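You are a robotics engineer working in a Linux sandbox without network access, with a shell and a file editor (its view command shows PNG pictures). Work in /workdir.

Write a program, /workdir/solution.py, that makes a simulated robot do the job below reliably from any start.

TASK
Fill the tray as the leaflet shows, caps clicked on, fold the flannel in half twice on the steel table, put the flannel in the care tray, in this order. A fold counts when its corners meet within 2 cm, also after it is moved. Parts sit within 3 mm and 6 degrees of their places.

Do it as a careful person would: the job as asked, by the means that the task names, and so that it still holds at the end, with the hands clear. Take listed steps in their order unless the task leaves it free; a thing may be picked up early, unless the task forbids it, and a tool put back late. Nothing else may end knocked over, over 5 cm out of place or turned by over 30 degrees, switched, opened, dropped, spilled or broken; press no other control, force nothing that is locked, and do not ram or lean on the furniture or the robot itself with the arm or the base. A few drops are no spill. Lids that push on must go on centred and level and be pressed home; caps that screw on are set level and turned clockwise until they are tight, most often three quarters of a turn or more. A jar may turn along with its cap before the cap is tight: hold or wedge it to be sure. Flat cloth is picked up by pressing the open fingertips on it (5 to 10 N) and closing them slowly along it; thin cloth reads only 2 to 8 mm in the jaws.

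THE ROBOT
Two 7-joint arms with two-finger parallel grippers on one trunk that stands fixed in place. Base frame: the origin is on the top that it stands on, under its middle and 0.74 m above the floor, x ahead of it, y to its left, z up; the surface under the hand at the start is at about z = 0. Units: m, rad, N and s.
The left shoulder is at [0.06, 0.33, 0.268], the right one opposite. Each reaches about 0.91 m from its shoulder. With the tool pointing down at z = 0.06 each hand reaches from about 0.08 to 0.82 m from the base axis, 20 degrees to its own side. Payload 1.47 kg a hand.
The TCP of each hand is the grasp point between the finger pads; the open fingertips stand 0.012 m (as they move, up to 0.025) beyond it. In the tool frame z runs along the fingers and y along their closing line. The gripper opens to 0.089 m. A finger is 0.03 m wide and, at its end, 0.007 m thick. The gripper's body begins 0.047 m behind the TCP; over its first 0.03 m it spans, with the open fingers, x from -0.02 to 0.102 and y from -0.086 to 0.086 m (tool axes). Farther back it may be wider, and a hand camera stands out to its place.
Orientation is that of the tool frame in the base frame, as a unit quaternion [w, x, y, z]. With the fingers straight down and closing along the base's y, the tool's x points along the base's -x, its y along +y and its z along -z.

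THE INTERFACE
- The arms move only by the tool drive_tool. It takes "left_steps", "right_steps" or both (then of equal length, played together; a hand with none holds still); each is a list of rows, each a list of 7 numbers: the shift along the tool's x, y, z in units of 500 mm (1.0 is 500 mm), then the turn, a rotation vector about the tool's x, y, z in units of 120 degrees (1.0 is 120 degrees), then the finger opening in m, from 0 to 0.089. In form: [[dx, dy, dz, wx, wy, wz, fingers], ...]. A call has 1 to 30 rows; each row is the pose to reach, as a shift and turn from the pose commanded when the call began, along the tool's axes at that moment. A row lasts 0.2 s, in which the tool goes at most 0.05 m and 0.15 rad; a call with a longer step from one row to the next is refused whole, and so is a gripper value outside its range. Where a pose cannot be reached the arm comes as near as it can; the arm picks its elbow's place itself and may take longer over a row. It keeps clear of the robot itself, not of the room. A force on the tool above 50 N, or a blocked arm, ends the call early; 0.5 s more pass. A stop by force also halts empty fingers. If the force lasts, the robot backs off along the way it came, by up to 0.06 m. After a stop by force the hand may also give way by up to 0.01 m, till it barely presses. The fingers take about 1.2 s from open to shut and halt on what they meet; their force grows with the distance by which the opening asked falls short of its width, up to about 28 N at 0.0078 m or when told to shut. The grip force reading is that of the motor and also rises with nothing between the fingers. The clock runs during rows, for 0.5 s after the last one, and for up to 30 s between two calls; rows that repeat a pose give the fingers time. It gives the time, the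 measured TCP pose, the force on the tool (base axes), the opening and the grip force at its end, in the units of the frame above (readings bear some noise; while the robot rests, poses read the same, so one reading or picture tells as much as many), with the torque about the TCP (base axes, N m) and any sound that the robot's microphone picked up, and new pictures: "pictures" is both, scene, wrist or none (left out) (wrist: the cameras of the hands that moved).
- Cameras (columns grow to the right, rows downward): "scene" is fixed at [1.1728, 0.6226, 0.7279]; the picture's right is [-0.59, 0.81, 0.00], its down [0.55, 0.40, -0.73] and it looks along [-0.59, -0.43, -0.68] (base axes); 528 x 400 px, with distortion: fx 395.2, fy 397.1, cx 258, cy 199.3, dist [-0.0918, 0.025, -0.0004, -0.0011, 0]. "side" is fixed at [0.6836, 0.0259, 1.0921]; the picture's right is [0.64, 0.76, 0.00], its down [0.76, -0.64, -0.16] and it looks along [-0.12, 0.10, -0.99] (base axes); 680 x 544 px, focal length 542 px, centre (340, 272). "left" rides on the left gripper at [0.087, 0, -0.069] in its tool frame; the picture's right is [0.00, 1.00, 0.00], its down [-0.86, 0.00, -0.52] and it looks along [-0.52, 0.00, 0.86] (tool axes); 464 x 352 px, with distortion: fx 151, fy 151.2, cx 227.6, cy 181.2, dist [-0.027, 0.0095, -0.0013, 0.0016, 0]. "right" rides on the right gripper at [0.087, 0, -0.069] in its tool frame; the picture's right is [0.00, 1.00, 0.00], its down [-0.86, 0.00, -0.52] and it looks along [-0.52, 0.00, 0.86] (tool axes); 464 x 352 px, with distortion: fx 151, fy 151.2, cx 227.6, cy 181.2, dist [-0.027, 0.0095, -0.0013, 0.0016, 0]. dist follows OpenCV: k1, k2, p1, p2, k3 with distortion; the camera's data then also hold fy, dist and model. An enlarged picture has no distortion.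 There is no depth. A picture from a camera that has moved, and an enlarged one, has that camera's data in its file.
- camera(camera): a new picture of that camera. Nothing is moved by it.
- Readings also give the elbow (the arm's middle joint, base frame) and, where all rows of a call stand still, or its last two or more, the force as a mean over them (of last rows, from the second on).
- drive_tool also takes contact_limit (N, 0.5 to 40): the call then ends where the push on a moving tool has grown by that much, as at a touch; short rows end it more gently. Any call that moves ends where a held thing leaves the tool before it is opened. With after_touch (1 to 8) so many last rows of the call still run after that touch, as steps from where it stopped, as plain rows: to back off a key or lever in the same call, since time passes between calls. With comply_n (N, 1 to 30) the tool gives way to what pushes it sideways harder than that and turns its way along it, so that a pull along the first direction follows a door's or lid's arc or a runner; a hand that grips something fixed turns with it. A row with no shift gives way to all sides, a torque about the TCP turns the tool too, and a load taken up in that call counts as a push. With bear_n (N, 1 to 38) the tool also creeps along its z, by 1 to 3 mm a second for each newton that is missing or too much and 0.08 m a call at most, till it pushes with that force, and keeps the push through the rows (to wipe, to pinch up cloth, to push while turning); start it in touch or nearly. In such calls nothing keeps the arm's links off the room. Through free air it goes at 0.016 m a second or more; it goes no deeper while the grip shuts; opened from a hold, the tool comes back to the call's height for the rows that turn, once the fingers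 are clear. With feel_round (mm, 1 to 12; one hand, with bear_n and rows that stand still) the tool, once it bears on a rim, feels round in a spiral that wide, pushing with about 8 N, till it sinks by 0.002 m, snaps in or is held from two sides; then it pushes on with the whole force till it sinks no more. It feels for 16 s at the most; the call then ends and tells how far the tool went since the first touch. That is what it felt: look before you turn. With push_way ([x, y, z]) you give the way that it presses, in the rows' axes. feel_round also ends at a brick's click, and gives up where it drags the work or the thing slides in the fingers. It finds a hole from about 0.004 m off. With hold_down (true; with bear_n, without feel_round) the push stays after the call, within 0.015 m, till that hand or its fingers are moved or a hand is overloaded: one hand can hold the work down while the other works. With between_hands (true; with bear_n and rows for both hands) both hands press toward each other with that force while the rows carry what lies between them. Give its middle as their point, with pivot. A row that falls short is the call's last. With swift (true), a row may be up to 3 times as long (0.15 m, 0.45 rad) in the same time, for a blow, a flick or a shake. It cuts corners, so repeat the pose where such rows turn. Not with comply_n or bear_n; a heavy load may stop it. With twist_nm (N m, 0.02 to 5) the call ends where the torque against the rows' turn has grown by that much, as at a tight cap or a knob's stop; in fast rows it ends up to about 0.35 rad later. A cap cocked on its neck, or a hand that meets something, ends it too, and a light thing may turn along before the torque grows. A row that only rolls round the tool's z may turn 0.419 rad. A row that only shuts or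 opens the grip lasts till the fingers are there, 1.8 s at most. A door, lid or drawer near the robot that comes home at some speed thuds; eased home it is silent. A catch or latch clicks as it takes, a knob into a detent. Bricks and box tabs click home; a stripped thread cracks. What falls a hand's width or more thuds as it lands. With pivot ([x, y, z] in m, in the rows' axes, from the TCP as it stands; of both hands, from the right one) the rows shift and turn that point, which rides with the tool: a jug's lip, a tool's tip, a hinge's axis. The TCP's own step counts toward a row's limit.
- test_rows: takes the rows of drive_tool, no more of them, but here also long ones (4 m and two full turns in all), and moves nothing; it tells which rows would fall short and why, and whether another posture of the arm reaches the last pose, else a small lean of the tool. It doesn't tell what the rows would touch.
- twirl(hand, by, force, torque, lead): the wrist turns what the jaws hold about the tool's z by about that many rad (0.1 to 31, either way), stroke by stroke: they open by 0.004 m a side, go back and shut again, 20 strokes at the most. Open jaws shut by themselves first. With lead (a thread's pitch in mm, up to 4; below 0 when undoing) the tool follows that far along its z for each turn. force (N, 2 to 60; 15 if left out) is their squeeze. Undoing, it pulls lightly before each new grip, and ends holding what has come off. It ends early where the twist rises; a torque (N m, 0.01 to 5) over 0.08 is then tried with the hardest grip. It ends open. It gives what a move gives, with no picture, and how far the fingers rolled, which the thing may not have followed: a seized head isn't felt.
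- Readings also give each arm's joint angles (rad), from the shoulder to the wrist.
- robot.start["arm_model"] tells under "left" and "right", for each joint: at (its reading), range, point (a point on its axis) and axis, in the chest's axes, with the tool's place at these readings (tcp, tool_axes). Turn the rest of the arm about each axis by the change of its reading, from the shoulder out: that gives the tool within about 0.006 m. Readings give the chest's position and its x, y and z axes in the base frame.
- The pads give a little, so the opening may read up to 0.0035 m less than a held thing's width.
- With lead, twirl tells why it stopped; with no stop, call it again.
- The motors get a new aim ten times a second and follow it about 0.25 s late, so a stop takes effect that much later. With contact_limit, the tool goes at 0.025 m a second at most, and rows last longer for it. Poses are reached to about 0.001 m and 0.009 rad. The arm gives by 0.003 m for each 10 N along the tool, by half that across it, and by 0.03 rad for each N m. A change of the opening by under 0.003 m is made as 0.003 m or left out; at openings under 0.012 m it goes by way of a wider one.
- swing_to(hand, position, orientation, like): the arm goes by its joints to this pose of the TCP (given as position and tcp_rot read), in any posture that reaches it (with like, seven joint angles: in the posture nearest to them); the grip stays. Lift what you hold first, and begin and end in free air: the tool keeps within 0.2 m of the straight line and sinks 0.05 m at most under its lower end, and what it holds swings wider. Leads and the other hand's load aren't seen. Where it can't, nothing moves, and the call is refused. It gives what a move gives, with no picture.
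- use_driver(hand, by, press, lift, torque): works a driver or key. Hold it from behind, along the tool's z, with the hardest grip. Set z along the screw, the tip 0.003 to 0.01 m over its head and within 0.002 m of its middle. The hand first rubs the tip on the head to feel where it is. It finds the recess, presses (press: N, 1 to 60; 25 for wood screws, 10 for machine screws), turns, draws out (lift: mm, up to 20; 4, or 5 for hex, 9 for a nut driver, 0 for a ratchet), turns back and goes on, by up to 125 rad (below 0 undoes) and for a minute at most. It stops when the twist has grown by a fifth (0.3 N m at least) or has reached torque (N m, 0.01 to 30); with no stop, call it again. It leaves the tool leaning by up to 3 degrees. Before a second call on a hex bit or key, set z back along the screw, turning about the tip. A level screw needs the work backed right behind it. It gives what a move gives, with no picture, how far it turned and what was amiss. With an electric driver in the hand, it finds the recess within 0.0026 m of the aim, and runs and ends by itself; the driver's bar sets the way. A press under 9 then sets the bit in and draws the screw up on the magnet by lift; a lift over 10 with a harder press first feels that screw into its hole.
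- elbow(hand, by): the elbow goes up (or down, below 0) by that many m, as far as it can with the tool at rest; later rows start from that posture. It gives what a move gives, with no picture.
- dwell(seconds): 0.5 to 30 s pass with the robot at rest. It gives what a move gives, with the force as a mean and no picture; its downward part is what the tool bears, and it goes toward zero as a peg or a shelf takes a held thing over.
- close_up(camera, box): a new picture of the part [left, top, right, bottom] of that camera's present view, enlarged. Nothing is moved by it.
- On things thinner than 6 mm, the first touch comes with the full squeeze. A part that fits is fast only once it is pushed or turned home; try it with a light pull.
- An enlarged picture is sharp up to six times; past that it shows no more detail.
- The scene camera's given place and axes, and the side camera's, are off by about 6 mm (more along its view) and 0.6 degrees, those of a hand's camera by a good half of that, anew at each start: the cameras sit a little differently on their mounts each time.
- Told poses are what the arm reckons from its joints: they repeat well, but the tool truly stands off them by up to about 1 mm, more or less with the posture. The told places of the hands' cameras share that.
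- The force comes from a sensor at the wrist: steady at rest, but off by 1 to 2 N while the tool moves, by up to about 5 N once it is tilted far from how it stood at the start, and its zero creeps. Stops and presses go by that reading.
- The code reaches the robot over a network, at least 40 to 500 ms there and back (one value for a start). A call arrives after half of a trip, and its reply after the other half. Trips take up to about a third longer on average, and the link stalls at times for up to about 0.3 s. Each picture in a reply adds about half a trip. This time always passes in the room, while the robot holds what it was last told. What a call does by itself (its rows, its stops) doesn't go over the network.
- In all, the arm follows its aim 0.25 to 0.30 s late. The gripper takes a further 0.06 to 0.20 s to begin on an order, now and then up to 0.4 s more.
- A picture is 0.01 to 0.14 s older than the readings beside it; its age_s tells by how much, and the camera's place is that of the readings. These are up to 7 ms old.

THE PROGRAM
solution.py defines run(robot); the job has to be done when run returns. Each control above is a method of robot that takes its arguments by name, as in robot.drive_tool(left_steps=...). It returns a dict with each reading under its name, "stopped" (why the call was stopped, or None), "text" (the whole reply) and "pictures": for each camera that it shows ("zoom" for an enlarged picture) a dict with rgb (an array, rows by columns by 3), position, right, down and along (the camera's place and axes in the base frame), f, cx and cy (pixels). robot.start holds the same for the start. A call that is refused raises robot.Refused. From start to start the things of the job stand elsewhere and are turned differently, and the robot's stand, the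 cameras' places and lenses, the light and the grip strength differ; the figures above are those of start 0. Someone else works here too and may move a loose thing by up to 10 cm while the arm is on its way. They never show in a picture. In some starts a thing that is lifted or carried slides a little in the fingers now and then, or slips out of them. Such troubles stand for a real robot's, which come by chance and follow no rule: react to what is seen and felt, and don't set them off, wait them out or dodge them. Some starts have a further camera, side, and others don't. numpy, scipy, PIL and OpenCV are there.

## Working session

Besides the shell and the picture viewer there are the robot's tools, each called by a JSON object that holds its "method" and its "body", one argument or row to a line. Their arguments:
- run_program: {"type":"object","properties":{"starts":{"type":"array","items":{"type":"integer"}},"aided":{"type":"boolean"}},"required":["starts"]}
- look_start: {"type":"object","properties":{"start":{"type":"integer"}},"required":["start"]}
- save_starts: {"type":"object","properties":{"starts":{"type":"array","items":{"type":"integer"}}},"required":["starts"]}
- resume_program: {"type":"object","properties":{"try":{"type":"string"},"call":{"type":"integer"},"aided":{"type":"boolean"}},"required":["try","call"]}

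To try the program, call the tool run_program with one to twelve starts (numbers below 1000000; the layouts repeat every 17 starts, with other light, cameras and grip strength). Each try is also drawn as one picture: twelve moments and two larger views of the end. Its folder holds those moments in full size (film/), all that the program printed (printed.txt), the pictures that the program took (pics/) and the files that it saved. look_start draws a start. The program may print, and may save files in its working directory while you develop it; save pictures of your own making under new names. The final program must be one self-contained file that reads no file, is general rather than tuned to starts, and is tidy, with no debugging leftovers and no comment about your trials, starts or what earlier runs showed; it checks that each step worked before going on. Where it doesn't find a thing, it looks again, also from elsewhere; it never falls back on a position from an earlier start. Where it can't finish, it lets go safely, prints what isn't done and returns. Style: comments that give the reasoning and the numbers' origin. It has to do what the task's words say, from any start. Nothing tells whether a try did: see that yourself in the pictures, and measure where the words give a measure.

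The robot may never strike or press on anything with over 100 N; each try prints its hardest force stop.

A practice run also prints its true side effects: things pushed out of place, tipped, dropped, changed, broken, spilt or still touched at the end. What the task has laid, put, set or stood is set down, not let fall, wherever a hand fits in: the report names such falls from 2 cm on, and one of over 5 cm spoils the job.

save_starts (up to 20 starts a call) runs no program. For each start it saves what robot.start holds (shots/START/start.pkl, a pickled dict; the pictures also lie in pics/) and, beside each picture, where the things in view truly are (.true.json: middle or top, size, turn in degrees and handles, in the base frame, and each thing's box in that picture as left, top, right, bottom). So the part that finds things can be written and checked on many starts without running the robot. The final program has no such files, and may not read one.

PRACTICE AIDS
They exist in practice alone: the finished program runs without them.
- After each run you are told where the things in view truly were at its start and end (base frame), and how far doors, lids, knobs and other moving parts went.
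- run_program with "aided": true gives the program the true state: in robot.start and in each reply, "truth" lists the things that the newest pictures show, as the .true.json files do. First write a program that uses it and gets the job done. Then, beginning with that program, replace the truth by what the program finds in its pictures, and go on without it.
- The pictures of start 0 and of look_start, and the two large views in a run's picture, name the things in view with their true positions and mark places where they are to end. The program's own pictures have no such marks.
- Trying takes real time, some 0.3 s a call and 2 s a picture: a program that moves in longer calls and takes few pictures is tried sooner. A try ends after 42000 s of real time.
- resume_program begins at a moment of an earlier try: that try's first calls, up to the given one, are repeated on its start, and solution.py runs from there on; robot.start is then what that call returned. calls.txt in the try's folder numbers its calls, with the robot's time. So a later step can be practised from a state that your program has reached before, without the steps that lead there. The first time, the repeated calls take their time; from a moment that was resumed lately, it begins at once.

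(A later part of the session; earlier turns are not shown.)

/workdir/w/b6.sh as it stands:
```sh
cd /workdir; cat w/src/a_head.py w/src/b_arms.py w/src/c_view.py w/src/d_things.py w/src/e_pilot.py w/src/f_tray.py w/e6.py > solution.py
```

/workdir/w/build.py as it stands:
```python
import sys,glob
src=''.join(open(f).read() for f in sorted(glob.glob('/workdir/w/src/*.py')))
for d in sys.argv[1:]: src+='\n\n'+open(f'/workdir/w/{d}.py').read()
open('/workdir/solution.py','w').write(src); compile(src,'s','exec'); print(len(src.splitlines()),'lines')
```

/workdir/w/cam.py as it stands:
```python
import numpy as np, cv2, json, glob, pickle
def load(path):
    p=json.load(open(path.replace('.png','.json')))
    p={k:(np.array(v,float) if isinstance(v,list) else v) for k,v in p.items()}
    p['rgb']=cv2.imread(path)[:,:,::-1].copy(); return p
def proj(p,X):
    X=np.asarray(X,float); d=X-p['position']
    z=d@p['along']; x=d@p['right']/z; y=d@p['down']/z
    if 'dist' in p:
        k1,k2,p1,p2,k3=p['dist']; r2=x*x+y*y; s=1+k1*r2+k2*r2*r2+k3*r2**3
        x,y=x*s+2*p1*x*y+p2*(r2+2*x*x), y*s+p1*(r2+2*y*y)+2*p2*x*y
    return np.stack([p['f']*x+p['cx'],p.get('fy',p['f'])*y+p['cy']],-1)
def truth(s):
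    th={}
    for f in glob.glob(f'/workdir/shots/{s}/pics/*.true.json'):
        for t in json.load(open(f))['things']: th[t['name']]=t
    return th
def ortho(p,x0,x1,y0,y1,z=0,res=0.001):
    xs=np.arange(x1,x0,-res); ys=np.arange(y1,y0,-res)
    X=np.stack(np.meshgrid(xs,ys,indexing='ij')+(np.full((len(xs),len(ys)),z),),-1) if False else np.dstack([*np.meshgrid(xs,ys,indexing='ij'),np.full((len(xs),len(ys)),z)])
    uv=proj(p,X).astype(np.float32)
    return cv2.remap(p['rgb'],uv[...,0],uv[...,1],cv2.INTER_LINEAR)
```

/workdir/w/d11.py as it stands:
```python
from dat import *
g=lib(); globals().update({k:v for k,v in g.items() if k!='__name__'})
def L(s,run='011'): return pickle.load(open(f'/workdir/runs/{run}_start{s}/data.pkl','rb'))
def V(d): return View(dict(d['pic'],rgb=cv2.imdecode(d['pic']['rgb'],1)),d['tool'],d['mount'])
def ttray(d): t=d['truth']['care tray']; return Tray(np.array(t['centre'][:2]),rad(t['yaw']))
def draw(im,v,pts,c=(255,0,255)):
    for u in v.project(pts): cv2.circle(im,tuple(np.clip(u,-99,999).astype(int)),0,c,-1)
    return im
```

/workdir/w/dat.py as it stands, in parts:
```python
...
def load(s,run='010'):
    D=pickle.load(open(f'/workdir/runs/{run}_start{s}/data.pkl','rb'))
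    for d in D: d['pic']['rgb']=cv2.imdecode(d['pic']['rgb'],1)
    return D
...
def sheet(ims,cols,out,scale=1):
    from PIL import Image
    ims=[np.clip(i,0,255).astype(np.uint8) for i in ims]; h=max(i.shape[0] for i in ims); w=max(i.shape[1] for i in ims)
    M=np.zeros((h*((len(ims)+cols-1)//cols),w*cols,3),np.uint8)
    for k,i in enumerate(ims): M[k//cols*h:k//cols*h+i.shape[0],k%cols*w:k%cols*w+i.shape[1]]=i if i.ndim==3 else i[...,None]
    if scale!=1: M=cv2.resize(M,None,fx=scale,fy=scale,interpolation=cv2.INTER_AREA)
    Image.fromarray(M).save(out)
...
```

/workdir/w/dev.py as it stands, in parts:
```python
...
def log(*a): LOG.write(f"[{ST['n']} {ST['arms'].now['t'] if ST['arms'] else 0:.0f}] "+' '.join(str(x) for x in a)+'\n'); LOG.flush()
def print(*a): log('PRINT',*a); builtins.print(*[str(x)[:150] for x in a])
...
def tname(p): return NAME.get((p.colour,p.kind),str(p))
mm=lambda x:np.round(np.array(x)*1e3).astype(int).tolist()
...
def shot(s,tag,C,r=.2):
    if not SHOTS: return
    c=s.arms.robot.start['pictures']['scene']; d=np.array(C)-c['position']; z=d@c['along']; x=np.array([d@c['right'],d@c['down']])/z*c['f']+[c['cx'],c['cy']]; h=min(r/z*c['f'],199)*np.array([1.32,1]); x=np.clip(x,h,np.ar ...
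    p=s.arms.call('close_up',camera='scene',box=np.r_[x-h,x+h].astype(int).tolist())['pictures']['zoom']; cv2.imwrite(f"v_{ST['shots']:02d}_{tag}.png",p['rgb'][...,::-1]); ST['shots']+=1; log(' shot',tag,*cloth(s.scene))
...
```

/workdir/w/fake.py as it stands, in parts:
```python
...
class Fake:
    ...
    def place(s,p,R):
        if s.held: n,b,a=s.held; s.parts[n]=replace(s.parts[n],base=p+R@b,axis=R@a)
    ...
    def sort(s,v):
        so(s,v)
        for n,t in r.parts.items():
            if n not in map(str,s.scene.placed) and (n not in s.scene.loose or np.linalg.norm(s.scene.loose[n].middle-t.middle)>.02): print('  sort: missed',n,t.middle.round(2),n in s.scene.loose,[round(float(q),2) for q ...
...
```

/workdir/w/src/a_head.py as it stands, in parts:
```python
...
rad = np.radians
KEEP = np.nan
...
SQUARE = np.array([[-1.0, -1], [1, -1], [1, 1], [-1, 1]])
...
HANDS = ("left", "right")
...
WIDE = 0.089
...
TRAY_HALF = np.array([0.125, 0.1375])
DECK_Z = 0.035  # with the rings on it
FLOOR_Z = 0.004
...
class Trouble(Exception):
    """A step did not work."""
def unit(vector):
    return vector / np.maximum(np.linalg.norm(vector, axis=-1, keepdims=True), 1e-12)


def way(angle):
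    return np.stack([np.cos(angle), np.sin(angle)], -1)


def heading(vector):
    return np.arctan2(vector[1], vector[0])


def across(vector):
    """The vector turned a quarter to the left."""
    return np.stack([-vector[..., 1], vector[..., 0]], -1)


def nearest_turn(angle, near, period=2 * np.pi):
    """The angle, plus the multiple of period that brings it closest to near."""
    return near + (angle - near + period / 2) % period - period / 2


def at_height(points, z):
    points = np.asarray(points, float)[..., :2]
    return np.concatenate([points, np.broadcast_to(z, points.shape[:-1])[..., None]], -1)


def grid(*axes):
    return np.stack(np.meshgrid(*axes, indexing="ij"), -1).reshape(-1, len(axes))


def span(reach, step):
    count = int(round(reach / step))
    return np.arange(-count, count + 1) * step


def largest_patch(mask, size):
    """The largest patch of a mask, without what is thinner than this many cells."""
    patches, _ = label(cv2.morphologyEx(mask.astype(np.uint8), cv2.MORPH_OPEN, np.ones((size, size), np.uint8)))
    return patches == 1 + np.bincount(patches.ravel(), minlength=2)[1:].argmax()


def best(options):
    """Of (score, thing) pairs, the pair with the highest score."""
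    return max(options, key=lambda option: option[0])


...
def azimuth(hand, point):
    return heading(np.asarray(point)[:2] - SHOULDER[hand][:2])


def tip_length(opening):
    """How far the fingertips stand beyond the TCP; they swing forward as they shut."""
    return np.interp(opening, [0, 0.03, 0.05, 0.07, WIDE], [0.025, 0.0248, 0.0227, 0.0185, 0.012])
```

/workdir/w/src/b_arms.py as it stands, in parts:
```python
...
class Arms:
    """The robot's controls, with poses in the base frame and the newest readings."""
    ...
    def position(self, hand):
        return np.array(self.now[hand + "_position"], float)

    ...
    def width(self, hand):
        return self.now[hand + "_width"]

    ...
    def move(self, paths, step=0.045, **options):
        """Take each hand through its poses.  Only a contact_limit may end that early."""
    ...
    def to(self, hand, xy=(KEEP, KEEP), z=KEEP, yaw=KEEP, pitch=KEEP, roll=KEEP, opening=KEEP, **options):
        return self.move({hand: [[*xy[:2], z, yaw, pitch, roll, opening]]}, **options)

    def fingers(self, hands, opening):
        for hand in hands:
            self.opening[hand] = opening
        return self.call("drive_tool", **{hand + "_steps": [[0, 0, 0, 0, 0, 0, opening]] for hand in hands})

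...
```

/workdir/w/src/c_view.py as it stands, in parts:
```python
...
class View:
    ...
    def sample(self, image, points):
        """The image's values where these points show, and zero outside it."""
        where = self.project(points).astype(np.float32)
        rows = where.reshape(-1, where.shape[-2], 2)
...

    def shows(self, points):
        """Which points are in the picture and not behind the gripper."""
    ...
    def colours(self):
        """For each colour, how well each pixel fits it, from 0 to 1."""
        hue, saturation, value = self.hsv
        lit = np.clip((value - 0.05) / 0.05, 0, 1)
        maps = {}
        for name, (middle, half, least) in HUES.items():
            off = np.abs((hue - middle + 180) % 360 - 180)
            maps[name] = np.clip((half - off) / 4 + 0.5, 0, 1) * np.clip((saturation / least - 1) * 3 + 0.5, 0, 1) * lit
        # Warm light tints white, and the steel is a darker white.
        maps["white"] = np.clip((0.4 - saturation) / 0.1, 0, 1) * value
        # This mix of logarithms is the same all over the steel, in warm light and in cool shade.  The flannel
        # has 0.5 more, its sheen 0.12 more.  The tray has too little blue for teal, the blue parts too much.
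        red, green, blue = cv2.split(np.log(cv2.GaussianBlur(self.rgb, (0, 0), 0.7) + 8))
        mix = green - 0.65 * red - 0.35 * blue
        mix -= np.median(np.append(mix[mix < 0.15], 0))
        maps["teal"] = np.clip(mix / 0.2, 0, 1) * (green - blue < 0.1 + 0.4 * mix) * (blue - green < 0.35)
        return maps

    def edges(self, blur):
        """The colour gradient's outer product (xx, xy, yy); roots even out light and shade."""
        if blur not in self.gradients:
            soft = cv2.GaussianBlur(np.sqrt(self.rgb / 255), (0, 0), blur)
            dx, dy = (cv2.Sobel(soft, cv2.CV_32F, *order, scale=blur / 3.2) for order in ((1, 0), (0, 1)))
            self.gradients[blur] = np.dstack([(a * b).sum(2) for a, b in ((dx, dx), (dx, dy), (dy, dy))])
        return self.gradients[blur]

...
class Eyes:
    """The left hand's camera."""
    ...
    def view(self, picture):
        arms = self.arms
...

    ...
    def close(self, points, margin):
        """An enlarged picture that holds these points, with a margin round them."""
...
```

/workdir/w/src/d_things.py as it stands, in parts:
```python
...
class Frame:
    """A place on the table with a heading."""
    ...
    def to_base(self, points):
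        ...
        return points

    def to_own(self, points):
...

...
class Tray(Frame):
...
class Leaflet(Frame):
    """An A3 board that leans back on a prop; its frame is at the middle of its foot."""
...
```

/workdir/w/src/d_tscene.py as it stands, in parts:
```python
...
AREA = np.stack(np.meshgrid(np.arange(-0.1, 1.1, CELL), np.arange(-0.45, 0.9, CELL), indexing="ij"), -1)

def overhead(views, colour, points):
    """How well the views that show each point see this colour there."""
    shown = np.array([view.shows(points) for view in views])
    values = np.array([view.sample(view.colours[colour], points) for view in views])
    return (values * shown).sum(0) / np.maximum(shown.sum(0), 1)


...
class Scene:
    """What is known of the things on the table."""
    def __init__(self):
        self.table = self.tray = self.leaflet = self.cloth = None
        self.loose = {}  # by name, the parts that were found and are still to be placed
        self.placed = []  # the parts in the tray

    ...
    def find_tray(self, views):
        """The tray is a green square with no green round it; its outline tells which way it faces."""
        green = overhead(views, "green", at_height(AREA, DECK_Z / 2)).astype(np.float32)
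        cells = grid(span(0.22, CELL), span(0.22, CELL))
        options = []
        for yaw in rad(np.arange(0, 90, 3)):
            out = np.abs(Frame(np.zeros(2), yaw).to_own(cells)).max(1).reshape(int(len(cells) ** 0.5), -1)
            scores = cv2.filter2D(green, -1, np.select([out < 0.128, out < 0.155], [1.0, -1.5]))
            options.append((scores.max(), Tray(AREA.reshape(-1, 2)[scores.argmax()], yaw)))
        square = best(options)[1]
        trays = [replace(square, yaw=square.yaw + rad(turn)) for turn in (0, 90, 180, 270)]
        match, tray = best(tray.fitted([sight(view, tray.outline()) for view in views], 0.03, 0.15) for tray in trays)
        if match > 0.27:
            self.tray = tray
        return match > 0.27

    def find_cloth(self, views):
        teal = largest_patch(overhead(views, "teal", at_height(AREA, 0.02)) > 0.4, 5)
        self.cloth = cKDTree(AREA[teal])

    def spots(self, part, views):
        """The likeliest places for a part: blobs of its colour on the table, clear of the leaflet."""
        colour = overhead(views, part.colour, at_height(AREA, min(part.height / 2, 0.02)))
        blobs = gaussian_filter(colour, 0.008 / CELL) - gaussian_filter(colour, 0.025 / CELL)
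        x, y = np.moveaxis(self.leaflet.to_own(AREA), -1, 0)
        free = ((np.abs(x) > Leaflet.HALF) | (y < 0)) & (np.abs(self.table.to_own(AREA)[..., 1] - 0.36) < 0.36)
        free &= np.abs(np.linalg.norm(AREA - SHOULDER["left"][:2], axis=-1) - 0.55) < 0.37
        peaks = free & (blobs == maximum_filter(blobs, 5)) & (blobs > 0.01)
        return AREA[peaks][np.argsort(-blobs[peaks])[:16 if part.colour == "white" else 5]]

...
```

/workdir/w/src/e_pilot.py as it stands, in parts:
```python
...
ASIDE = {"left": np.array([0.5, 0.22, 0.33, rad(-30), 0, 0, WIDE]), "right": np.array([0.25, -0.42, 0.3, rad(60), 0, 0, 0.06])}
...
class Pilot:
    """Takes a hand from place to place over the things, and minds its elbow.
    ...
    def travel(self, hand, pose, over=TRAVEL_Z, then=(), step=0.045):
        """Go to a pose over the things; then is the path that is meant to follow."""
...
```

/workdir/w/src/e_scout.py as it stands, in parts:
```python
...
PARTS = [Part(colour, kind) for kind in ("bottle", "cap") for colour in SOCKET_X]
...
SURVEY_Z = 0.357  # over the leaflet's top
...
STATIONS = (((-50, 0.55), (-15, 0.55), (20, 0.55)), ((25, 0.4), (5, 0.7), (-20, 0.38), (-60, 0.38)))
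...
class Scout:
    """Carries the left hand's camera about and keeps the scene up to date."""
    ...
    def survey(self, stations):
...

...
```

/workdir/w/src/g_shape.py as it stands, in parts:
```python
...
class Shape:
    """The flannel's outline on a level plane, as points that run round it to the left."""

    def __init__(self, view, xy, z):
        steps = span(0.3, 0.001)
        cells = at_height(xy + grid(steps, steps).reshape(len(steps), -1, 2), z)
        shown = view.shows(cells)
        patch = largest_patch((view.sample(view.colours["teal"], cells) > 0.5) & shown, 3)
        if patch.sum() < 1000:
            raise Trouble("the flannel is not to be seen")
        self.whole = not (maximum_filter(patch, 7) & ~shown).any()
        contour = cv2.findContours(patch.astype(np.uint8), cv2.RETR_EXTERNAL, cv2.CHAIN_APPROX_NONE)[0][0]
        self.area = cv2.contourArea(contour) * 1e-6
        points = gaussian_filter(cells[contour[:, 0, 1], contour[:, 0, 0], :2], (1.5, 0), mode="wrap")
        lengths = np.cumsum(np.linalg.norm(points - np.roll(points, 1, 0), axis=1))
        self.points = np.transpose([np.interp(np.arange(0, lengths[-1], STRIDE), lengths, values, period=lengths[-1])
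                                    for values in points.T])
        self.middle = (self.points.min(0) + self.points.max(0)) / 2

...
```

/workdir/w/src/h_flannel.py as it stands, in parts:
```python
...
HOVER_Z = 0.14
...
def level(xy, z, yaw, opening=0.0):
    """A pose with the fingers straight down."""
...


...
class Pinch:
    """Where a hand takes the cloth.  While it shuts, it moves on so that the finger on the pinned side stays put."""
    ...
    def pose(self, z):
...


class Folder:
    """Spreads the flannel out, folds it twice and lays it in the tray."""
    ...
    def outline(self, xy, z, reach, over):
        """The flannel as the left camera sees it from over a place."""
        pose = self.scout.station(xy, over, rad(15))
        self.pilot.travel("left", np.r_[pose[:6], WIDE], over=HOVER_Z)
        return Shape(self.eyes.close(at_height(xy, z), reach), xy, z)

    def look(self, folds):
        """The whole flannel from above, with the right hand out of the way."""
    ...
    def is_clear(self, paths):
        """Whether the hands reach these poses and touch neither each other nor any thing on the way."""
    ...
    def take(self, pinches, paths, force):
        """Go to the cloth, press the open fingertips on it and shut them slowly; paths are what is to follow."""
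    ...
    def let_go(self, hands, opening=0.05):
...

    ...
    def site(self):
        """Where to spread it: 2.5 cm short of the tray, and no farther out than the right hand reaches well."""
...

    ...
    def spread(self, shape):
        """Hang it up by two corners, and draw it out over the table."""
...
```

```bash
cd /workdir/w; python3 - <<'E'
from d11 import *
from cam import truth
for k in range(17):
    T=truth(k); tab=Frame(across(way(rad(45)))*(np.array(T['steel table']['top'][:2])@way(rad(135))-.375),rad(45))
    tr=Tray(np.array(T['care tray']['centre'][:2]),rad(T['care tray']['yaw']))
    near=tab.to_own(tr.to_base(SQUARE*TRAY_HALF))[:,0].min(); site=min(near-.175,.24)
    P=np.array([tab.to_own(T[n]['centre'][:2]) for n in KEY if n in T])
    print(k,T['care tray']['centre'][:2],T['care tray']['yaw'],'tray uy',tab.to_own(tr.xy),'site',round(site,3),'parts min u',P[:,0].min().round(3),'gap',(P[:,0].min()-site-.15).round(3),'fl',tab.to_own(T['flannel']['centre'][:2]))
D=L(219); ims=[]
for d in D:
    if 'look' in d['tag'] and len(ims)<4 and d['n']>640:
        v=V(d); ims+= [v.rgb, v.colours['teal']*255] if len(ims)==0 or d['n']>=656 else []
sheet(ims,2,'/tmp/a.png')
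E
```

```text
0 [0.532, 0.316] 45.0 tray uy [0.6  0.28] site 0.24 parts min u 0.153 gap -0.237 fl [0.2  0.28]
1 [0.517, 0.313] -142.0 tray uy [0.59 0.29] site 0.24 parts min u 0.235 gap -0.155 fl [0.14 0.17]
2 [0.464, 0.232] 144.0 tray uy [0.49 0.27] site 0.162 parts min u 0.426 gap 0.115 fl [0.17 0.15]
3 [0.532, 0.316] 45.0 tray uy [0.6  0.28] site 0.24 parts min u 0.317 gap -0.073 fl [0.18 0.25]
4 [0.532, 0.246] 45.0 tray uy [0.55 0.28] site 0.24 parts min u 0.276 gap -0.114 fl [0.13 0.2 ]Traceback (most recent call last):
  File "<stdin>", line 5, in <module>
KeyError: 'care tray'
```

View /tmp/a.png

```text
The path /tmp/a.png does not exist. Please provide a valid path.
```

```bash
cd /workdir/w; python3 - <<'E'
from d11 import *
from cam import truth
for k in range(17):
    T=truth(k)
    if 'care tray' not in T: print(k,'no tray',list(T)); continue
    tab=Frame(across(way(rad(45)))*(np.array(T['steel table']['top'][:2])@way(rad(135))-.375),rad(45))
    tr=Tray(np.array(T['care tray']['centre'][:2]),rad(T['care tray']['yaw']))
    near=tab.to_own(tr.to_base(SQUARE*TRAY_HALF))[:,0].min(); site=min(near-.175,.24)
    P=np.array([tab.to_own(T[n]['centre'][:2]) for n in KEY if n in T]); P=P[P[:,1]<.42]
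    print(k,T['care tray']['yaw'],'tray uy',tab.to_own(tr.xy),'site',round(site,3),'gap',(P[:,0].min()-site-.15).round(3),'fl',tab.to_own(T['flannel']['centre'][:2]))
D=L(219); ims=[]
for d in D:
    if 'look' in d['tag'] and len(ims)<4 and d['n']>640:
        v=V(d); ims+= [v.rgb, v.colours['teal']*255] if len(ims)==0 or d['n']>=656 else []
sheet(ims,2,'/tmp/a.png')
E
```

```text
0 45.0 tray uy [0.6  0.28] site 0.24 gap -0.237 fl [0.2  0.28]
1 -142.0 tray uy [0.59 0.29] site 0.24 gap -0.155 fl [0.14 0.17]
2 144.0 tray uy [0.49 0.27] site 0.162 gap 0.115 fl [0.17 0.15]
3 45.0 tray uy [0.6  0.28] site 0.24 gap -0.073 fl [0.18 0.25]
4 45.0 tray uy [0.55 0.28] site 0.24 gap -0.114 fl [0.13 0.2 ]
5 no tray ['antiseptic spray bottle', 'mouth drops bottle', 'wound gel jar', 'wound powder shaker', 'swab tube', 'orange cap', 'blue cap', 'white cap', 'yellow cap', 'red cap', 'flannel', 'steel table', 'care tray inside', 'leaflet']
6 45.0 tray uy [0.55 0.28] site 0.24 gap -0.183 fl [0.18 0.27]
7 45.0 tray uy [0.6  0.28] site 0.24 gap 0.012 fl [0.16 0.18]
8 45.0 tray uy [0.6  0.28] site 0.24 gap -0.189 fl [0.15 0.22]
9 45.0 tray uy [0.6  0.28] site 0.24 gap -0.109 fl [0.15 0.23]
10 45.0 tray uy [0.6  0.28] site 0.24 gap -0.124 fl [0.2  0.25]
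11 45.0 tray uy [0.6  0.28] site 0.24 gap -0.019 fl [0.17 0.24]
12 45.0 tray uy [0.6  0.28] site 0.24 gap 0.043 fl [0.2  0.17]
13 -142.0 tray uy [0.5  0.27] site 0.182 gap -0.191 fl [0.12 0.24]
14 45.0 tray uy [0.55 0.28] site 0.24 gap -0.07 fl [0.13 0.27]
15 52.0 tray uy [0.5  0.28] site 0.185 gap 0.065 fl [0.17 0.26]
16 45.0 tray uy [0.6  0.28] site 0.24 gap -0.084 fl [0.21 0.27]
```

View /tmp/a.png

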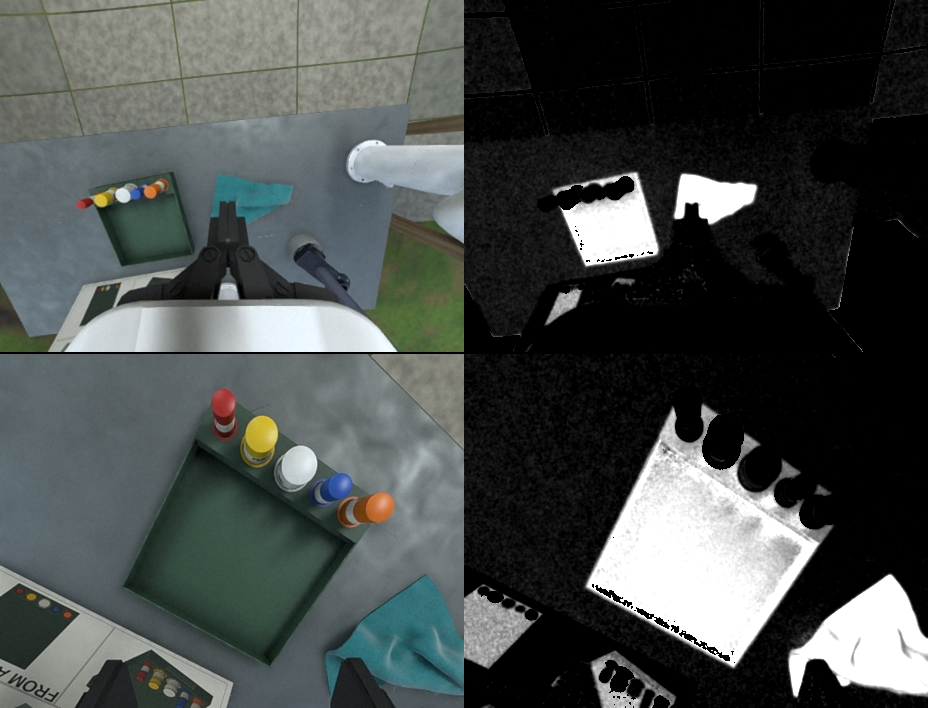

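{"method": "save_starts", "body": {
  "starts": [342,347,352,355,359,364,369,372,376,381,386,389]
}}

```text
shots/342: start.pkl, pics/000_scene.true.json, pics/000_right.true.json, pics/000_left.true.json, pics/000_side.true.json
shots/347: start.pkl, pics/000_scene.true.json, pics/000_right.true.json, pics/000_left.true.json, pics/000_side.true.json
shots/352: start.pkl, pics/000_scene.true.json, pics/000_right.true.json, pics/000_left.true.json, pics/000_side.true.json
shots/355: start.pkl, pics/000_scene.true.json, pics/000_right.true.json, pics/000_left.true.json, pics/000_side.true.json
shots/359: start.pkl, pics/000_scene.true.json, pics/000_right.true.json, pics/000_left.true.json, pics/000_side.true.json
shots/364: start.pkl, pics/000_scene.true.json, pics/000_right.true.json, pics/000_left.true.json, pics/000_side.true.json
shots/369: start.pkl, pics/000_scene.true.json, pics/000_right.true.json, pics/000_left.true.json, pics/000_side.true.json
shots/372: start.pkl, pics/000_scene.true.json, pics/000_right.true.json, pics/000_left.true.json, pics/000_side.true.json
shots/376: start.pkl, pics/000_scene.true.json, pics/000_right.true.json, pics/000_left.true.json, pics/000_side.true.json
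shots/381: start.pkl, pics/000_scene.true.json, pics/000_right.true.json, pics/000_left.true.json, pics/000_side.true.json
shots/386: start.pkl, pics/000_scene.true.json, pics/000_right.true.json, pics/000_left.true.json, pics/000_side.true.json
shots/389: start.pkl, pics/000_scene.true.json, pics/000_right.true.json, pics/000_left.true.json, pics/000_side.true.json
```

```bash
cd /workdir/w; cat > /tmp/tc.py <<'E'
from d11 import *
for s in [204,205,206,208,209,211,213,214,215,217,219,220]:
    D=L(s); F=[];T=[];S=[];B=[]
    for d in D[:9]:
        if 'flannel' not in d['truth']: continue
        v=V(d); lg=np.log(cv2.GaussianBlur(v.rgb,(0,0),.7)+8); f=np.dstack([lg[...,1]-.65*lg[...,0]-.35*lg[...,2],lg[...,1]-lg[...,2],lg[...,1]]).astype(np.float32)
        tr=ttray(d); c=np.array(d['truth']['flannel']['centre'])
        tab=Frame(across(way(rad(45)))*-.43,rad(45))
        for o,p in ((F,c+grid(span(.02,.004),span(.02,.004),[0])),(T,tr.to_base(grid(span(.11,.01),span(.09,.01)+.027,[.004]))),(S,tab.to_base(grid(np.arange(.05,.8,.02),[.03,.05],[0])))):
            p=p[v.shows(p)]
            if len(p): o.append(v.sample(f,p))
    F,T,S=(np.concatenate(x) for x in(F,T,S)); m=np.median(S,0); q=lambda x:np.percentile(x-m,[10,50,90],axis=0).T.round(2).tolist()
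    print(s,'steel',m,'fl',q(F),'tray',q(T))
E
PYTHONPATH=. python3 /tmp/tc.py | sed 's/, / /g'
```

```text
Traceback (most recent call last):
  File "/tmp/tc.py", line 1, in <module>
    from d11 import *
  File "/workdir/w/d11.py", line 1, in <module>
    from dat import *
  File "/workdir/w/dat.py", line 1, in <module>
    import pickle,cv2,numpy as np,sys,glob
ModuleNotFoundError: No module named 'cv2'
```

```bash
cd /workdir/w; python3 - < /tmp/tc.py | sed 's/, / /g'
```

```text
204 steel [0.01 0.11 5.08] fl [[0.31 0.43 0.47] [-0.05 -0.04 -0.03] [-0.43 -0.11 0.04]] tray [[0.13 0.22 0.26] [0.11 0.17 0.21] [-0.63 -0.39 -0.19]]
205 steel [-0.    0.08  4.67] fl [[0.32 0.44 0.48] [-0.07 -0.05 -0.04] [-0.44 -0.07 0.06]] tray [[0.15 0.19 0.22] [0.11 0.14 0.17] [-0.56 -0.29 -0.13]]
206 steel [0.01 0.11 4.97] fl [[0.22 0.39 0.46] [-0.05 -0.04 -0.03] [-0.51 -0.08 0.13]] tray [[0.14 0.22 0.25] [0.11 0.18 0.2] [-0.61 -0.36 -0.25]]
208 steel [0.02 0.1  5.12] fl [[0.3 0.45 0.49] [-0.06 -0.04 -0.03] [-0.82 -0.27 -0.03]] tray [[0.1 0.22 0.26] [0.1 0.18 0.21] [-0.71 -0.37 -0.06]]
209 steel [0.03 0.09 4.91] fl [[0.35 0.44 0.47] [-0.06 -0.05 -0.04] [-0.33 -0.1 0.06]] tray [[0.12 0.21 0.24] [0.11 0.16 0.18] [-0.59 -0.34 -0.17]]
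211 steel [-0.01  0.09  4.92] fl [[0.31 0.44 0.47] [-0.09 -0.05 -0.03] [-0.58 -0.16 0.05]] tray [[0.14 0.2 0.24] [0.11 0.16 0.18] [-0.6 -0.34 -0.23]]
213 steel [0.02 0.16 5.19] fl [[0.33 0.44 0.47] [-0.11 -0.1 -0.09] [-0.44 -0.15 -0.02]] tray [[0.15 0.21 0.26] [0.07 0.12 0.15] [-0.66 -0.39 -0.2]]
214 steel [-0.    0.18  4.81] fl [[0.33 0.44 0.48] [-0.12 -0.12 -0.1] [-0.12 -0.02 0.07]] tray [[0.14 0.2 0.25] [0.05 0.09 0.12] [-0.63 -0.39 -0.22]]
215 steel [0.01 0.14 4.99] fl [[0.31 0.43 0.46] [-0.05 -0.04 -0.03] [-0.48 -0.14 -0.02]] tray [[0.13 0.22 0.25] [0.12 0.18 0.21] [-0.69 -0.38 -0.2]]
217 steel [-0.01  0.07  4.89] fl [[0.27 0.4 0.46] [-0.06 -0.05 -0.03] [-0.56 -0.01 0.12]] tray [[0.1 0.2 0.23] [0.09 0.16 0.18] [-0.54 -0.29 -0.07]]
219 steel [ 0.04 -0.02  4.82] fl [[0.37 0.45 0.48] [-0.06 -0.05 -0.03] [-0.29 -0.04 0.08]] tray [[0.15 0.21 0.24] [0.12 0.16 0.18] [-0.65 -0.36 -0.27]]
220 steel [-0.    0.06  4.99] fl [[0.32 0.42 0.46] [-0.05 -0.04 -0.04] [-0.55 -0.2 0.03]] tray [[0.13 0.23 0.26] [0.12 0.18 0.21] [-0.69 -0.4 -0.2]]
```

```bash
cd /workdir/w; python3 - <<'E'
import re
p='src/c_view.py'; s=open(p).read()
a=s.index("        # This mix of logarithms"); b=s.index("        return maps")
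s=s[:a]+'''        # This mix of logarithms is the same all over the steel, in warm light and in cool shade.  The flannel
        # has 0.45 more, its sheen 0.12 more.  So has the tray, but it is 0.16 greener; blue parts are 0.8 bluer.
        red, green, blue = cv2.split(np.log(cv2.GaussianBlur(self.rgb, (0, 0), 0.7) + 8))
        mix, greener = green - 0.65 * red - 0.35 * blue, green - blue
        grey = (np.abs(mix) < 0.1) & (np.abs(greener - 0.08) < 0.2)
        mix, greener = (values - np.median(np.append(values[grey], 0)) for values in (mix, greener))
        maps["teal"] = np.clip(mix / 0.2, 0, 1) * (greener < 0.25 * mix) * (greener > -0.35)
'''+s[b:]
open(p,'w').write(s)
E
python3 - <<'E'
from d11 import *
for s in [204,205,206,208,209,211,213,214,215,217,219,220]:
    D=L(s); F=[];T=[]
    for d in D[:9]+[d for d in D if 'look' in d['tag']][:8]:
        if 'flannel' not in d['truth']: continue
        v=V(d); tr=ttray(d); c=np.array(d['truth']['flannel']['centre'])
        for o,p in ((F,c+grid(span(.02,.004),span(.02,.004),[0])),(T,tr.to_base(grid(span(.11,.01),span(.09,.01)+.027,[.004])))):
            p=p[v.shows(p)]
            if len(p)>50 and (o is F or np.linalg.norm(c[:2]-tr.xy)>.2): o.append((v.sample(v.colours['teal'],p)>.4).mean())
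    print(s,np.sort(F)[:4],np.sort(T)[-4:])
E
```

```text
204 [1. 1. 1.] [0. 0. 0. 0.]
205 [1. 1. 1. 1.] [0.   0.   0.04 0.35]
206 [1. 1. 1. 1.] [0.   0.01 0.03 0.03]
208 [1. 1. 1. 1.] [0. 0. 0. 0.]
209 [1. 1. 1.] [0.03 0.05 0.07 0.12]
211 [1. 1. 1. 1.] [0.   0.   0.08 0.78]
213 [1. 1. 1. 1.] [0.   0.   0.   0.01]
214 [1. 1.] [0.   0.   0.01 0.11]
215 [1. 1. 1.] [0. 0. 0. 0.]
217 [1. 1. 1. 1.] [0.   0.01 0.03 0.04]
219 [1. 1. 1. 1.] [0.05 0.15 0.37 0.44]
220 [1. 1. 1.] [0. 0. 0. 0.]
```

```bash
cd /workdir/w; python3 - <<'E'
from d11 import *
ims=[]
for s in [205,211,219]:
    D=L(s); o=[]
    for d in D[:9]+[d for d in D if 'look' in d['tag']][:8]:
        if 'flannel' not in d['truth']: continue
        v=V(d); tr=ttray(d); c=np.array(d['truth']['flannel']['centre']); p=tr.to_base(grid(span(.11,.01),span(.09,.01)+.027,[.004])); p=p[v.shows(p)]
        if len(p)>50 and np.linalg.norm(c[:2]-tr.xy)>.2: o.append(((v.sample(v.colours['teal'],p)>.4).mean(),v))
    v=best(o)[1]; lg=np.log(cv2.GaussianBlur(v.rgb,(0,0),.7)+8)
    ims+=[v.rgb,v.colours['teal']*255,(lg[...,1]-lg[...,2]+.15)*500]
sheet(ims,3,'/tmp/a.png',.75)
E
```

```text
(no output)
```

View /tmp/a.png

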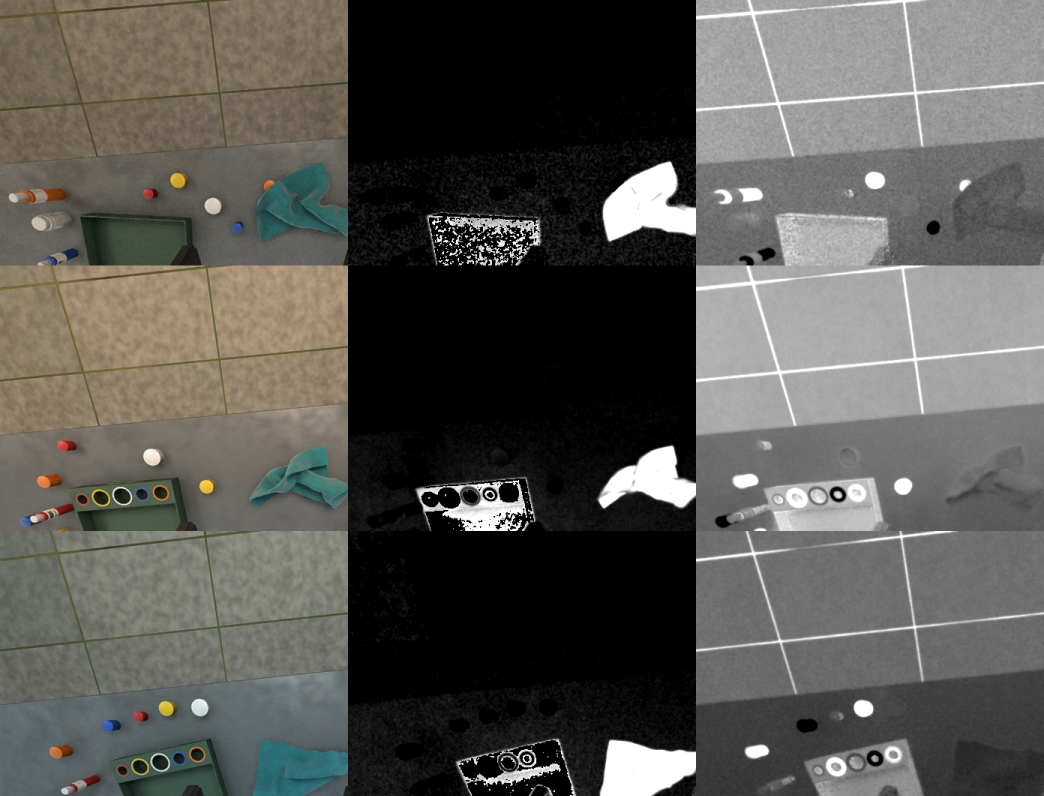

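```bash
cd /workdir/w; python3 - <<'E'
p='src/c_view.py'; s=open(p).read()
a=s.index("        # This mix of logarithms"); b=s.index("    def edges(self")
s=s[:a]+'''        return maps

    @cached_property
    def tones(self):
        """Two mixes of the colours' logarithms: how teal a pixel is, and how much greener than blue."""
        red, green, blue = cv2.split(np.log(cv2.GaussianBlur(self.rgb, (0, 0), 0.7) + 8))
        # This one is the same all over the steel, in warm light and in cool shade.
        teal = green - 0.65 * red - 0.35 * blue
        return teal - np.median(np.append(teal[np.abs(teal) < 0.12], 0)), green - blue

    def cloth(self, tray_tone):
        """How well each pixel fits the flannel, from 0 to 1."""
        # The flannel is 0.45 teal and its sheen 0.12.  The tray is 0.22 teal, but 0.21 greener than the flannel.
        teal, greener = self.tones[0], self.tones[1] - tray_tone
        return np.clip(teal / 0.2, 0, 1) * (greener < np.interp(teal, [0.27, 0.4], [-0.11, 0])) * (greener > -0.5)

'''+s[b:]
open(p,'w').write(s)
p='src/d_tscene.py'; s=open(p).read()
s=s.replace('''def overhead(views, colour, points):
    """How well the views that show each point see this colour there."""
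    shown = np.array([view.shows(points) for view in views])
    values = np.array([view.sample(view.colours[colour], points) for view in views])
''','''def overhead(views, image, points):
    """For each point, the mean of an image (a function of the view) over the views that show it."""
    shown = np.array([view.shows(points) for view in views])
    values = np.array([view.sample(image(view), points) for view in views])
''')
s=s.replace('overhead(views, "green", at_height(AREA, DECK_Z / 2))','overhead(views, lambda view: view.colours["green"], at_height(AREA, DECK_Z / 2))')
s=s.replace('overhead(views, part.colour, at','overhead(views, lambda view: view.colours[part.colour], at')
s=s.replace('''        teal = largest_patch(overhead(views, "teal", at_height(AREA, 0.02)) > 0.4, 5)
''','''        if self.tray_tone is None:
            floor = self.tray.to_base(grid(span(0.08, 0.01), span(0.08, 0.01), [FLOOR_Z]))
            self.tray_tone = np.median(overhead(views, lambda view: view.tones[1], floor))
        teal = largest_patch(overhead(views, lambda view: view.cloth(self.tray_tone), at_height(AREA, 0.02)) > 0.4, 5)
''')
s=s.replace('''        self.loose = {}  # by name''','''        self.tray_tone = None  # the tray's colour in this light, which sets it off from the flannel
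        self.loose = {}  # by name''')
open(p,'w').write(s)
p='src/g_shape.py'; s=open(p).read()
s=s.replace('def __init__(self, view, xy, z):','def __init__(self, view, image, xy, z):').replace('view.sample(view.colours["teal"], cells)','view.sample(image, cells)')
open(p,'w').write(s)
p='src/h_flannel.py'; s=open(p).read()
s=s.replace('''        return Shape(self.eyes.close(at_height(xy, z), reach), xy, z)''','''        view = self.eyes.close(at_height(xy, z), reach)
        return Shape(view, view.cloth(self.scene.tray_tone), xy, z)''')
open(p,'w').write(s)
E
python3 - <<'E'
from d11 import *
ims=[]
for s in [204,205,206,208,209,211,213,214,215,217,219,220]:
    D=L(s); F=[];T=[]; sc=Scene(); sc.tray=ttray(D[10]); sc.find_cloth([V(d) for d in D[:9]])
    LK=[d for d in D if 'look' in d['tag']]
    for d in D[:9]+LK[:8]:
        if 'flannel' not in d['truth']: continue
        v=V(d); tr=ttray(d); c=np.array(d['truth']['flannel']['centre'])
        for o,p in ((F,c+grid(span(.02,.004),span(.02,.004),[0])),(T,tr.to_base(grid(span(.11,.01),span(.09,.01)+.027,[.004])))):
            p=p[v.shows(p)]
            if len(p)>50 and (o is F or np.linalg.norm(c[:2]-tr.xy)>.2): o.append((v.sample(v.cloth(sc.tray_tone),p)>.4).mean())
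    print(s,round(sc.tray_tone,2),np.sort(F)[:2],np.sort(T)[-3:],end=' | ')
    if s in(208,209,214,217): v=V(LK[-1]); ims+=[v.rgb,v.cloth(sc.tray_tone)*255]
sheet(ims,4,'/tmp/a.png',.6)
E
```

```text
204 0.28 [1. 1.] [0. 0. 0.] | 205 0.22 [1. 1.] [0. 0. 0.] | 206 0.29 [1. 1.] [0.01 0.03 0.04] | 208 0.27 [1. 1.] [0. 0. 0.] | 209 0.25 [1. 1.] [0. 0. 0.] | 211 0.25 [1. 1.] [0. 0. 0.] | 213 0.27 [1. 1.] [0.   0.   0.01] | 214 0.26 [1. 1.] [0.   0.   0.01] | 215 0.31 [1. 1.] [0. 0. 0.] | 217 0.23 [1. 1.] [0. 0. 0.] | 219 0.14 [1. 1.] [0. 0. 0.] | 220 0.23 [1. 1.] [0. 0. 0.] | 
```

View /tmp/a.png

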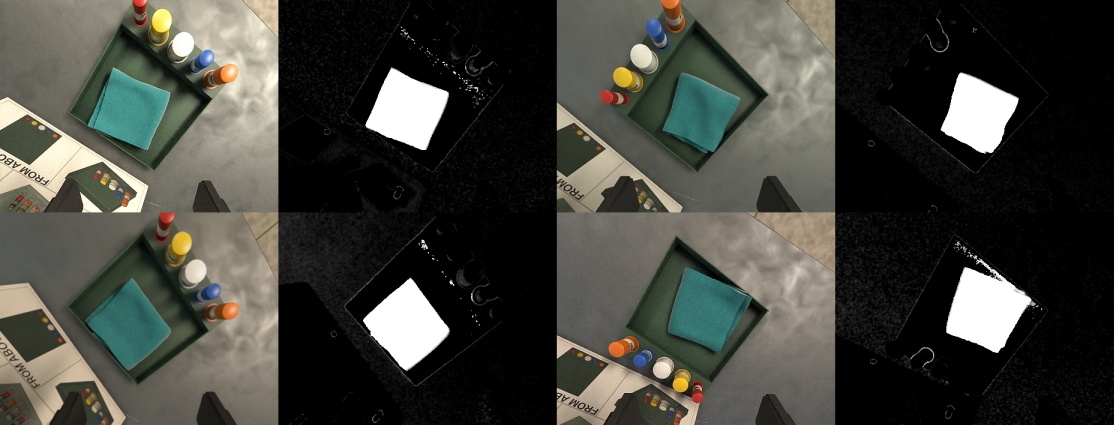

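```bash
cd /workdir/w; python3 - <<'E'
import pickle
S=[342,347,352,355,359,364,369,372,376,381,386,389]
open('xk.py','w').write('XK='+str({s:round(float(pickle.load(open(f'../shots/{s}/start.pkl','rb'))['pictures']['scene']['f']),2) for s in S})+'\n')
E
cat xk.py
cat > x0.py <<'E'
# flannel-only experiment base (aided)
def xsetup(robot):
    arms,scene=Arms(robot),Scene(); eyes,pilot=Eyes(arms),Pilot(arms,scene); scout=Scout(arms,eyes,scene,pilot); ST['arms']=arms
    T=TRUTH; y=rad(T['steel table']['yaw']); scene.table=Frame(across(way(y))*(np.array(T['steel table']['top'][:2])@across(way(y))-.375),y)
    scene.tray=Tray(np.array(T['care tray']['centre'][:2]),rad(T['care tray']['yaw'])); L=T['leaflet']; y=rad(L['yaw'])
    scene.leaflet=Leaflet(np.array(L['centre'][:2])-.0965*across(way(y)),y)
    scene.loose={str(p):replace(p,base=at_height(T[tname(p)]['centre'],0)) for p in PARTS if tname(p) in T}
    arms.move({"left": [[KEEP, KEEP, SURVEY_Z + 0.02, KEEP, KEEP, KEEP, WIDE]],"right": [[KEEP, KEEP, ASIDE["right"][2], KEEP, KEEP, KEEP, KEEP]]})
    arms.move({"right": [ASIDE["right"]]})
    scene.find_cloth(scout.survey(STATIONS[0][1:2])[:1])
    f=Folder(arms,eyes,scene,pilot,scout); f.xy=np.array(T['flannel']['centre'][:2]); return f
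def xkey(robot): f=robot.start['pictures']['scene']['f']; return list(XK).index(min(XK,key=lambda s:abs(XK[s]-f)))
def C(): return np.array(TRUTH['flannel']['own_corners'])
def xflat(f):
    for _ in range(4):
        try: f.spread(f.look(0))
        except Trouble as t: log('trouble',t); f.let_go(HANDS)
        shot(f,'spread',[*f.site().xy,0],.25)
        if TRUTH['flannel']['lies_open']>=.97:
            c=f.scene.table.to_own(C())[:,:2]; c-=c.mean(0); ST['order']=np.argmax(c@SQUARE.T,0); return
    raise Trouble('not spread')
def K(): return C()[ST['order']]
def rel(f,tag,folds,at,r=.15):
    shot(f,tag,[*at[:2],0],r); k=f.scene.table.to_own(K())
    d=[k[0]-k[3],k[1]-k[2]] if folds==1 else [k[1]-k[2],k[0]-k[2],k[3]-k[2]]
    log('RES',tag,mm(d),'base',mm(k[2]),mm(k[3]) if folds==1 else '','max',mm(cdist(k[:,:2],k[:,:2]).max()) if folds==2 else '',TRUTH['flannel']['lies_open'],TRUTH['flannel']['top_z'])
def tipz(h,w): return h+tip_length(w)
def release(f,ends,h,tag,folds,wide=WIDE,wipe=.035):
    "ends: hand -> (xy, ahead)"
    a=f.arms; a.fingers(list(ends),.016)
    a.move({k:[level(xy+ah*(w-.016)/2,tipz(h,w),KEEP,w) for w in np.r_[np.linspace(.016,wide,8)[1:],wide]] for k,(xy,ah) in ends.items()})
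    at=np.mean([xy for xy,_ in ends.values()],0); rel(f,tag+'_open',folds,at,.2 if folds==1 else .15)
    if wipe: a.move({k:[level(xy+ah*((wide-.016)/2+wipe),tipz(h,wide),KEEP,wide)] for k,(xy,ah) in ends.items()},.01)
    a.move({k:[[KEEP,KEEP,.1,*[KEEP]*4]] for k in ends},.025); rel(f,tag+'_wiped',folds,at,.2 if folds==1 else .15)
E
cat > x1.py <<'E'
def xfold(f,pinches,goals,apex,h,force,tag,folds):
    arc=((.15,.03),(.42,apex),(.58,apex),(.88,h+.025),(1,h))
    paths={k:[level(p.place(0)+s*(goals[k]-p.place(0)),tipz(z,0),p.yaw) for s,z in arc] for k,p in pinches.items()}
    f.take(pinches,paths,force); rel(f,tag+'_taken',folds,np.mean([p.xy for p in pinches.values()],0),.2 if folds==1 else .12)
    f.arms.move({k:p[:2] for k,p in paths.items()},.025); log('  widths',[f.arms.width(k) for k in paths])
    f.arms.move({k:p[2:] for k,p in paths.items()},.025); log('  widths',[f.arms.width(k) for k in paths],'force',[f.arms.now[k+'_force'] for k in paths])
    rel(f,tag+'_over',folds,np.mean(list(goals.values()),0),.2 if folds==1 else .12)
    release(f,{k:(goals[k],p.pinned) for k,p in pinches.items()},h,tag,folds)
def sil(c):
    c=c[:,:2]; return c+.005*(unit(c-np.roll(c,1,0))+unit(c-np.roll(c,-1,0)))*.7
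def xfold1(f,w,ratio):
    corners=sil(K()); pinches,goals={},{}; g=w-.003
    for hand,order in(("left",[1,2,0,3]),("right",[0,3,1,2])):
        start,end,os_,oe=corners[order]; ahead,inward=unit(end-start),unit(os_-start); xy=start+.021*inward+(g-w/2)*ahead
        pinches[hand]=Pinch(xy,nearest_turn(heading(inward),azimuth(hand,xy)),w,ahead); goals[hand]=end+.021*unit(oe-end)-(g+.004)*ahead
    xfold(f,pinches,goals,ratio*(.15-g)+.005,.016,7,'f1',1); f.xy=corners.mean(0)+.075*ahead
def xfold2(f,w,ratio,along):
    k=K()[:,:2]; v=across(way(f.scene.table.yaw)); a,b=(k[0]+k[3])/2,(k[1]+k[2])/2; ahead=unit(b-a); v=across(ahead); g=w-.003
    start,end=a-.004*ahead-along*v,b+.004*ahead-along*v
    p=Pinch(start+(g-w/2)*ahead,heading(-across(ahead)),w,ahead)
    xfold(f,{'right':p},{'right':end-(g+.008)*ahead},ratio*(.15-g)+.012,.027,9,'f2',2); f.xy=end-.075*ahead
def xmove(f,edge,along,w,e,force):
    a=f.arms; sh=f.look(2); c=sh.corners(f.scene.table.yaw); tag='t_'+edge; log('MOVE',edge,along,w,e,force)
    i,j={'long':(2,3),'end':(2,1),'spine':(3,0),'hem':(1,0),'mid':(3,0),'midv':(1,0)}[edge]; d=unit(c[j]-c[i]); inw=across(d)*np.sign(across(d)@(c.mean(0)-c[i]))
    g=w+e; xy=c[i]+along*d+(g-w/2)*inw; mid=edge.startswith('mid'); l=.15-g
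    if mid: xy=c.mean(0)
    for flip in(0,np.pi):
        yaw=nearest_turn(heading(d)+flip,azimuth('left',xy)); p=Pinch(xy,yaw,w,inw*(not mid)); o=p.place(0)
        pts=((0,.04),(0,.12),(0,.125),(0,.06),(0,.04),(0,.022)) if mid else ((.025,.05),(l*.7,l+.05),(l+.03,l+.05),(l*.9,l*.9),(.02,.042),(0,.026))
        path=[level(o+b*inw,tipz(z,0),yaw) for b,z in pts]
        if f.is_clear({'left':[p.pose(.03),*path]}): break
    else: log('no room'); return
    f.take({'left':p},{'left':path},force); rel(f,tag+'_taken',2,c.mean(0),.13)
    a.move({'left':path[:3]},.025); log('  width',a.width('left')); shot(f,tag+'_hang',a.position('left')-[0,0,.07],.14)
    a.move({'left':path[3:]},.02); log('  width',a.width('left'),a.now['left_force']); rel(f,tag+'_down',2,c.mean(0),.13)
    if mid:
        a.move({'left':[level(o,KEEP,KEEP,x) for x in np.r_[0,0,0,np.arange(.012,WIDE,.006),WIDE]]},bear_n=4); a.to('left',z=.1,step=.025); rel(f,tag+'_wiped',2,c.mean(0),.13)
    else: release(f,{'left':(o,-inw)},.027,tag,2,wide=.07,wipe=.02)
MOVES=dict(A=('spine',.06,.06,-.004,10),A2=('spine',.04,.075,-.004,10),B=('long',.05,.05,-.003,10),B2=('long',.035,.06,-.003,8),E=('end',.05,.05,-.003,10),C=('hem',.06,.06,-.004,10),G=('mid',0,.088,0,10),H=('midv',0,.088,0,10))
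PLAN=['A B C G','B A E H','C E A G','E B2 A2 H','A2 C B G','B2 A C H','A E B2 G','C B A2 H','B A2 E G','E A C H','A B2 C G','C A B H']
def _run(robot):
    i=xkey(robot); f=xsetup(robot); f1=([.05,.042,.035][i%3],[1.,.75][i//6]); f2=([.06,.05,.042][i//4],[.9,.65][i%2],[.07,.05][i//2%2]); log('VAR',i,f1,f2)
    try:
        xflat(f); xfold1(f,*f1); f.pilot.travel('left',ASIDE['left'],HOVER_Z); xfold2(f,*f2)
        for m in PLAN[i].split():
            k=K()[:,:2]
            if cdist(k,k).max()>.045 or f.arms.now['t']>290: break
            xmove(f,*MOVES[m])
    except Trouble as t: print('trouble',t)
E
cd ..; python3 w/build.py dev xk x0 x1; sed -n '/^def cloth/,$p' w/fake.py | cut -c1-250
```

```text
XK={342: 392.9, 347: 382.7, 352: 461.7, 355: 479.8, 359: 416.0, 364: 380.8, 369: 494.9, 372: 410.8, 376: 494.9, 381: 357.5, 386: 417.0, 389: 425.0}
1984 lines
def cloth(r,skip):
    F=G['Folder']; fs=F.fold_and_stow
    def after(name,box):
        f=getattr(F,name)
        def g(s,sh):
            o=f(s,sh); print(name,o,round(r.now['t']),s.site().xy.round(2),np.round(r.now['left_joint angles'],1),np.round(r.now['right_joint angles'],1))
            if box: r.heap=s.site().to_base(at_height(np.array(box)+(SQUARE>0)*-np.array(box)+(SQUARE>0)*.15,0))
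            return o
        setattr(F,name,g)
    after('spread',[-.15,-.15]); after('first_fold',[-.15,0]); after('second_fold',[0.001,0]); after('stow',None)
    def run(s): CLOTH.append(1); fs(s)
    F.fold_and_stow=run; ps=F.plan_stow
    def plan(s,sh): o=ps(s,sh); print('stow yaws',np.degrees([o[0].yaw,o[1][-1][3]]),s.scene.tray.to_own(o[1][-1][:2])); r.heap=r.w.tray.to_base(at_height(SQUARE*.075+[0,.03],.01)); return o
    F.plan_stow=plan
    def fill(s):
        s.scene.placed=list(G['PARTS']); s.scene.loose={}; r.parts={n:r.w.seat(p) for n,p in r.parts.items()}
    if skip: G['Filler'].fill=fill
if __name__=='__main__':
    r=Fake(int(sys.argv[1]),int(sys.argv[2]),float(sys.argv[3])); t=time.time(); len(sys.argv)>4 and trace(r); cloth(r,float(sys.argv[3])<0); G['run'](r); len(sys.argv)>4 and __import__('dat').sheet(r.ims[:12],4,'/workdir/w/m1.png',.8); cv2.imwrite('
    print('END',sys.argv[1:],'robot s',round(r.now['t']),'pics',r.n,'real',round(time.time()-t),'off',[n for n,p in r.parts.items() if np.linalg.norm(p.base-r.w.seat(p).base)>.002],'snapped',len(r.snapped))
```

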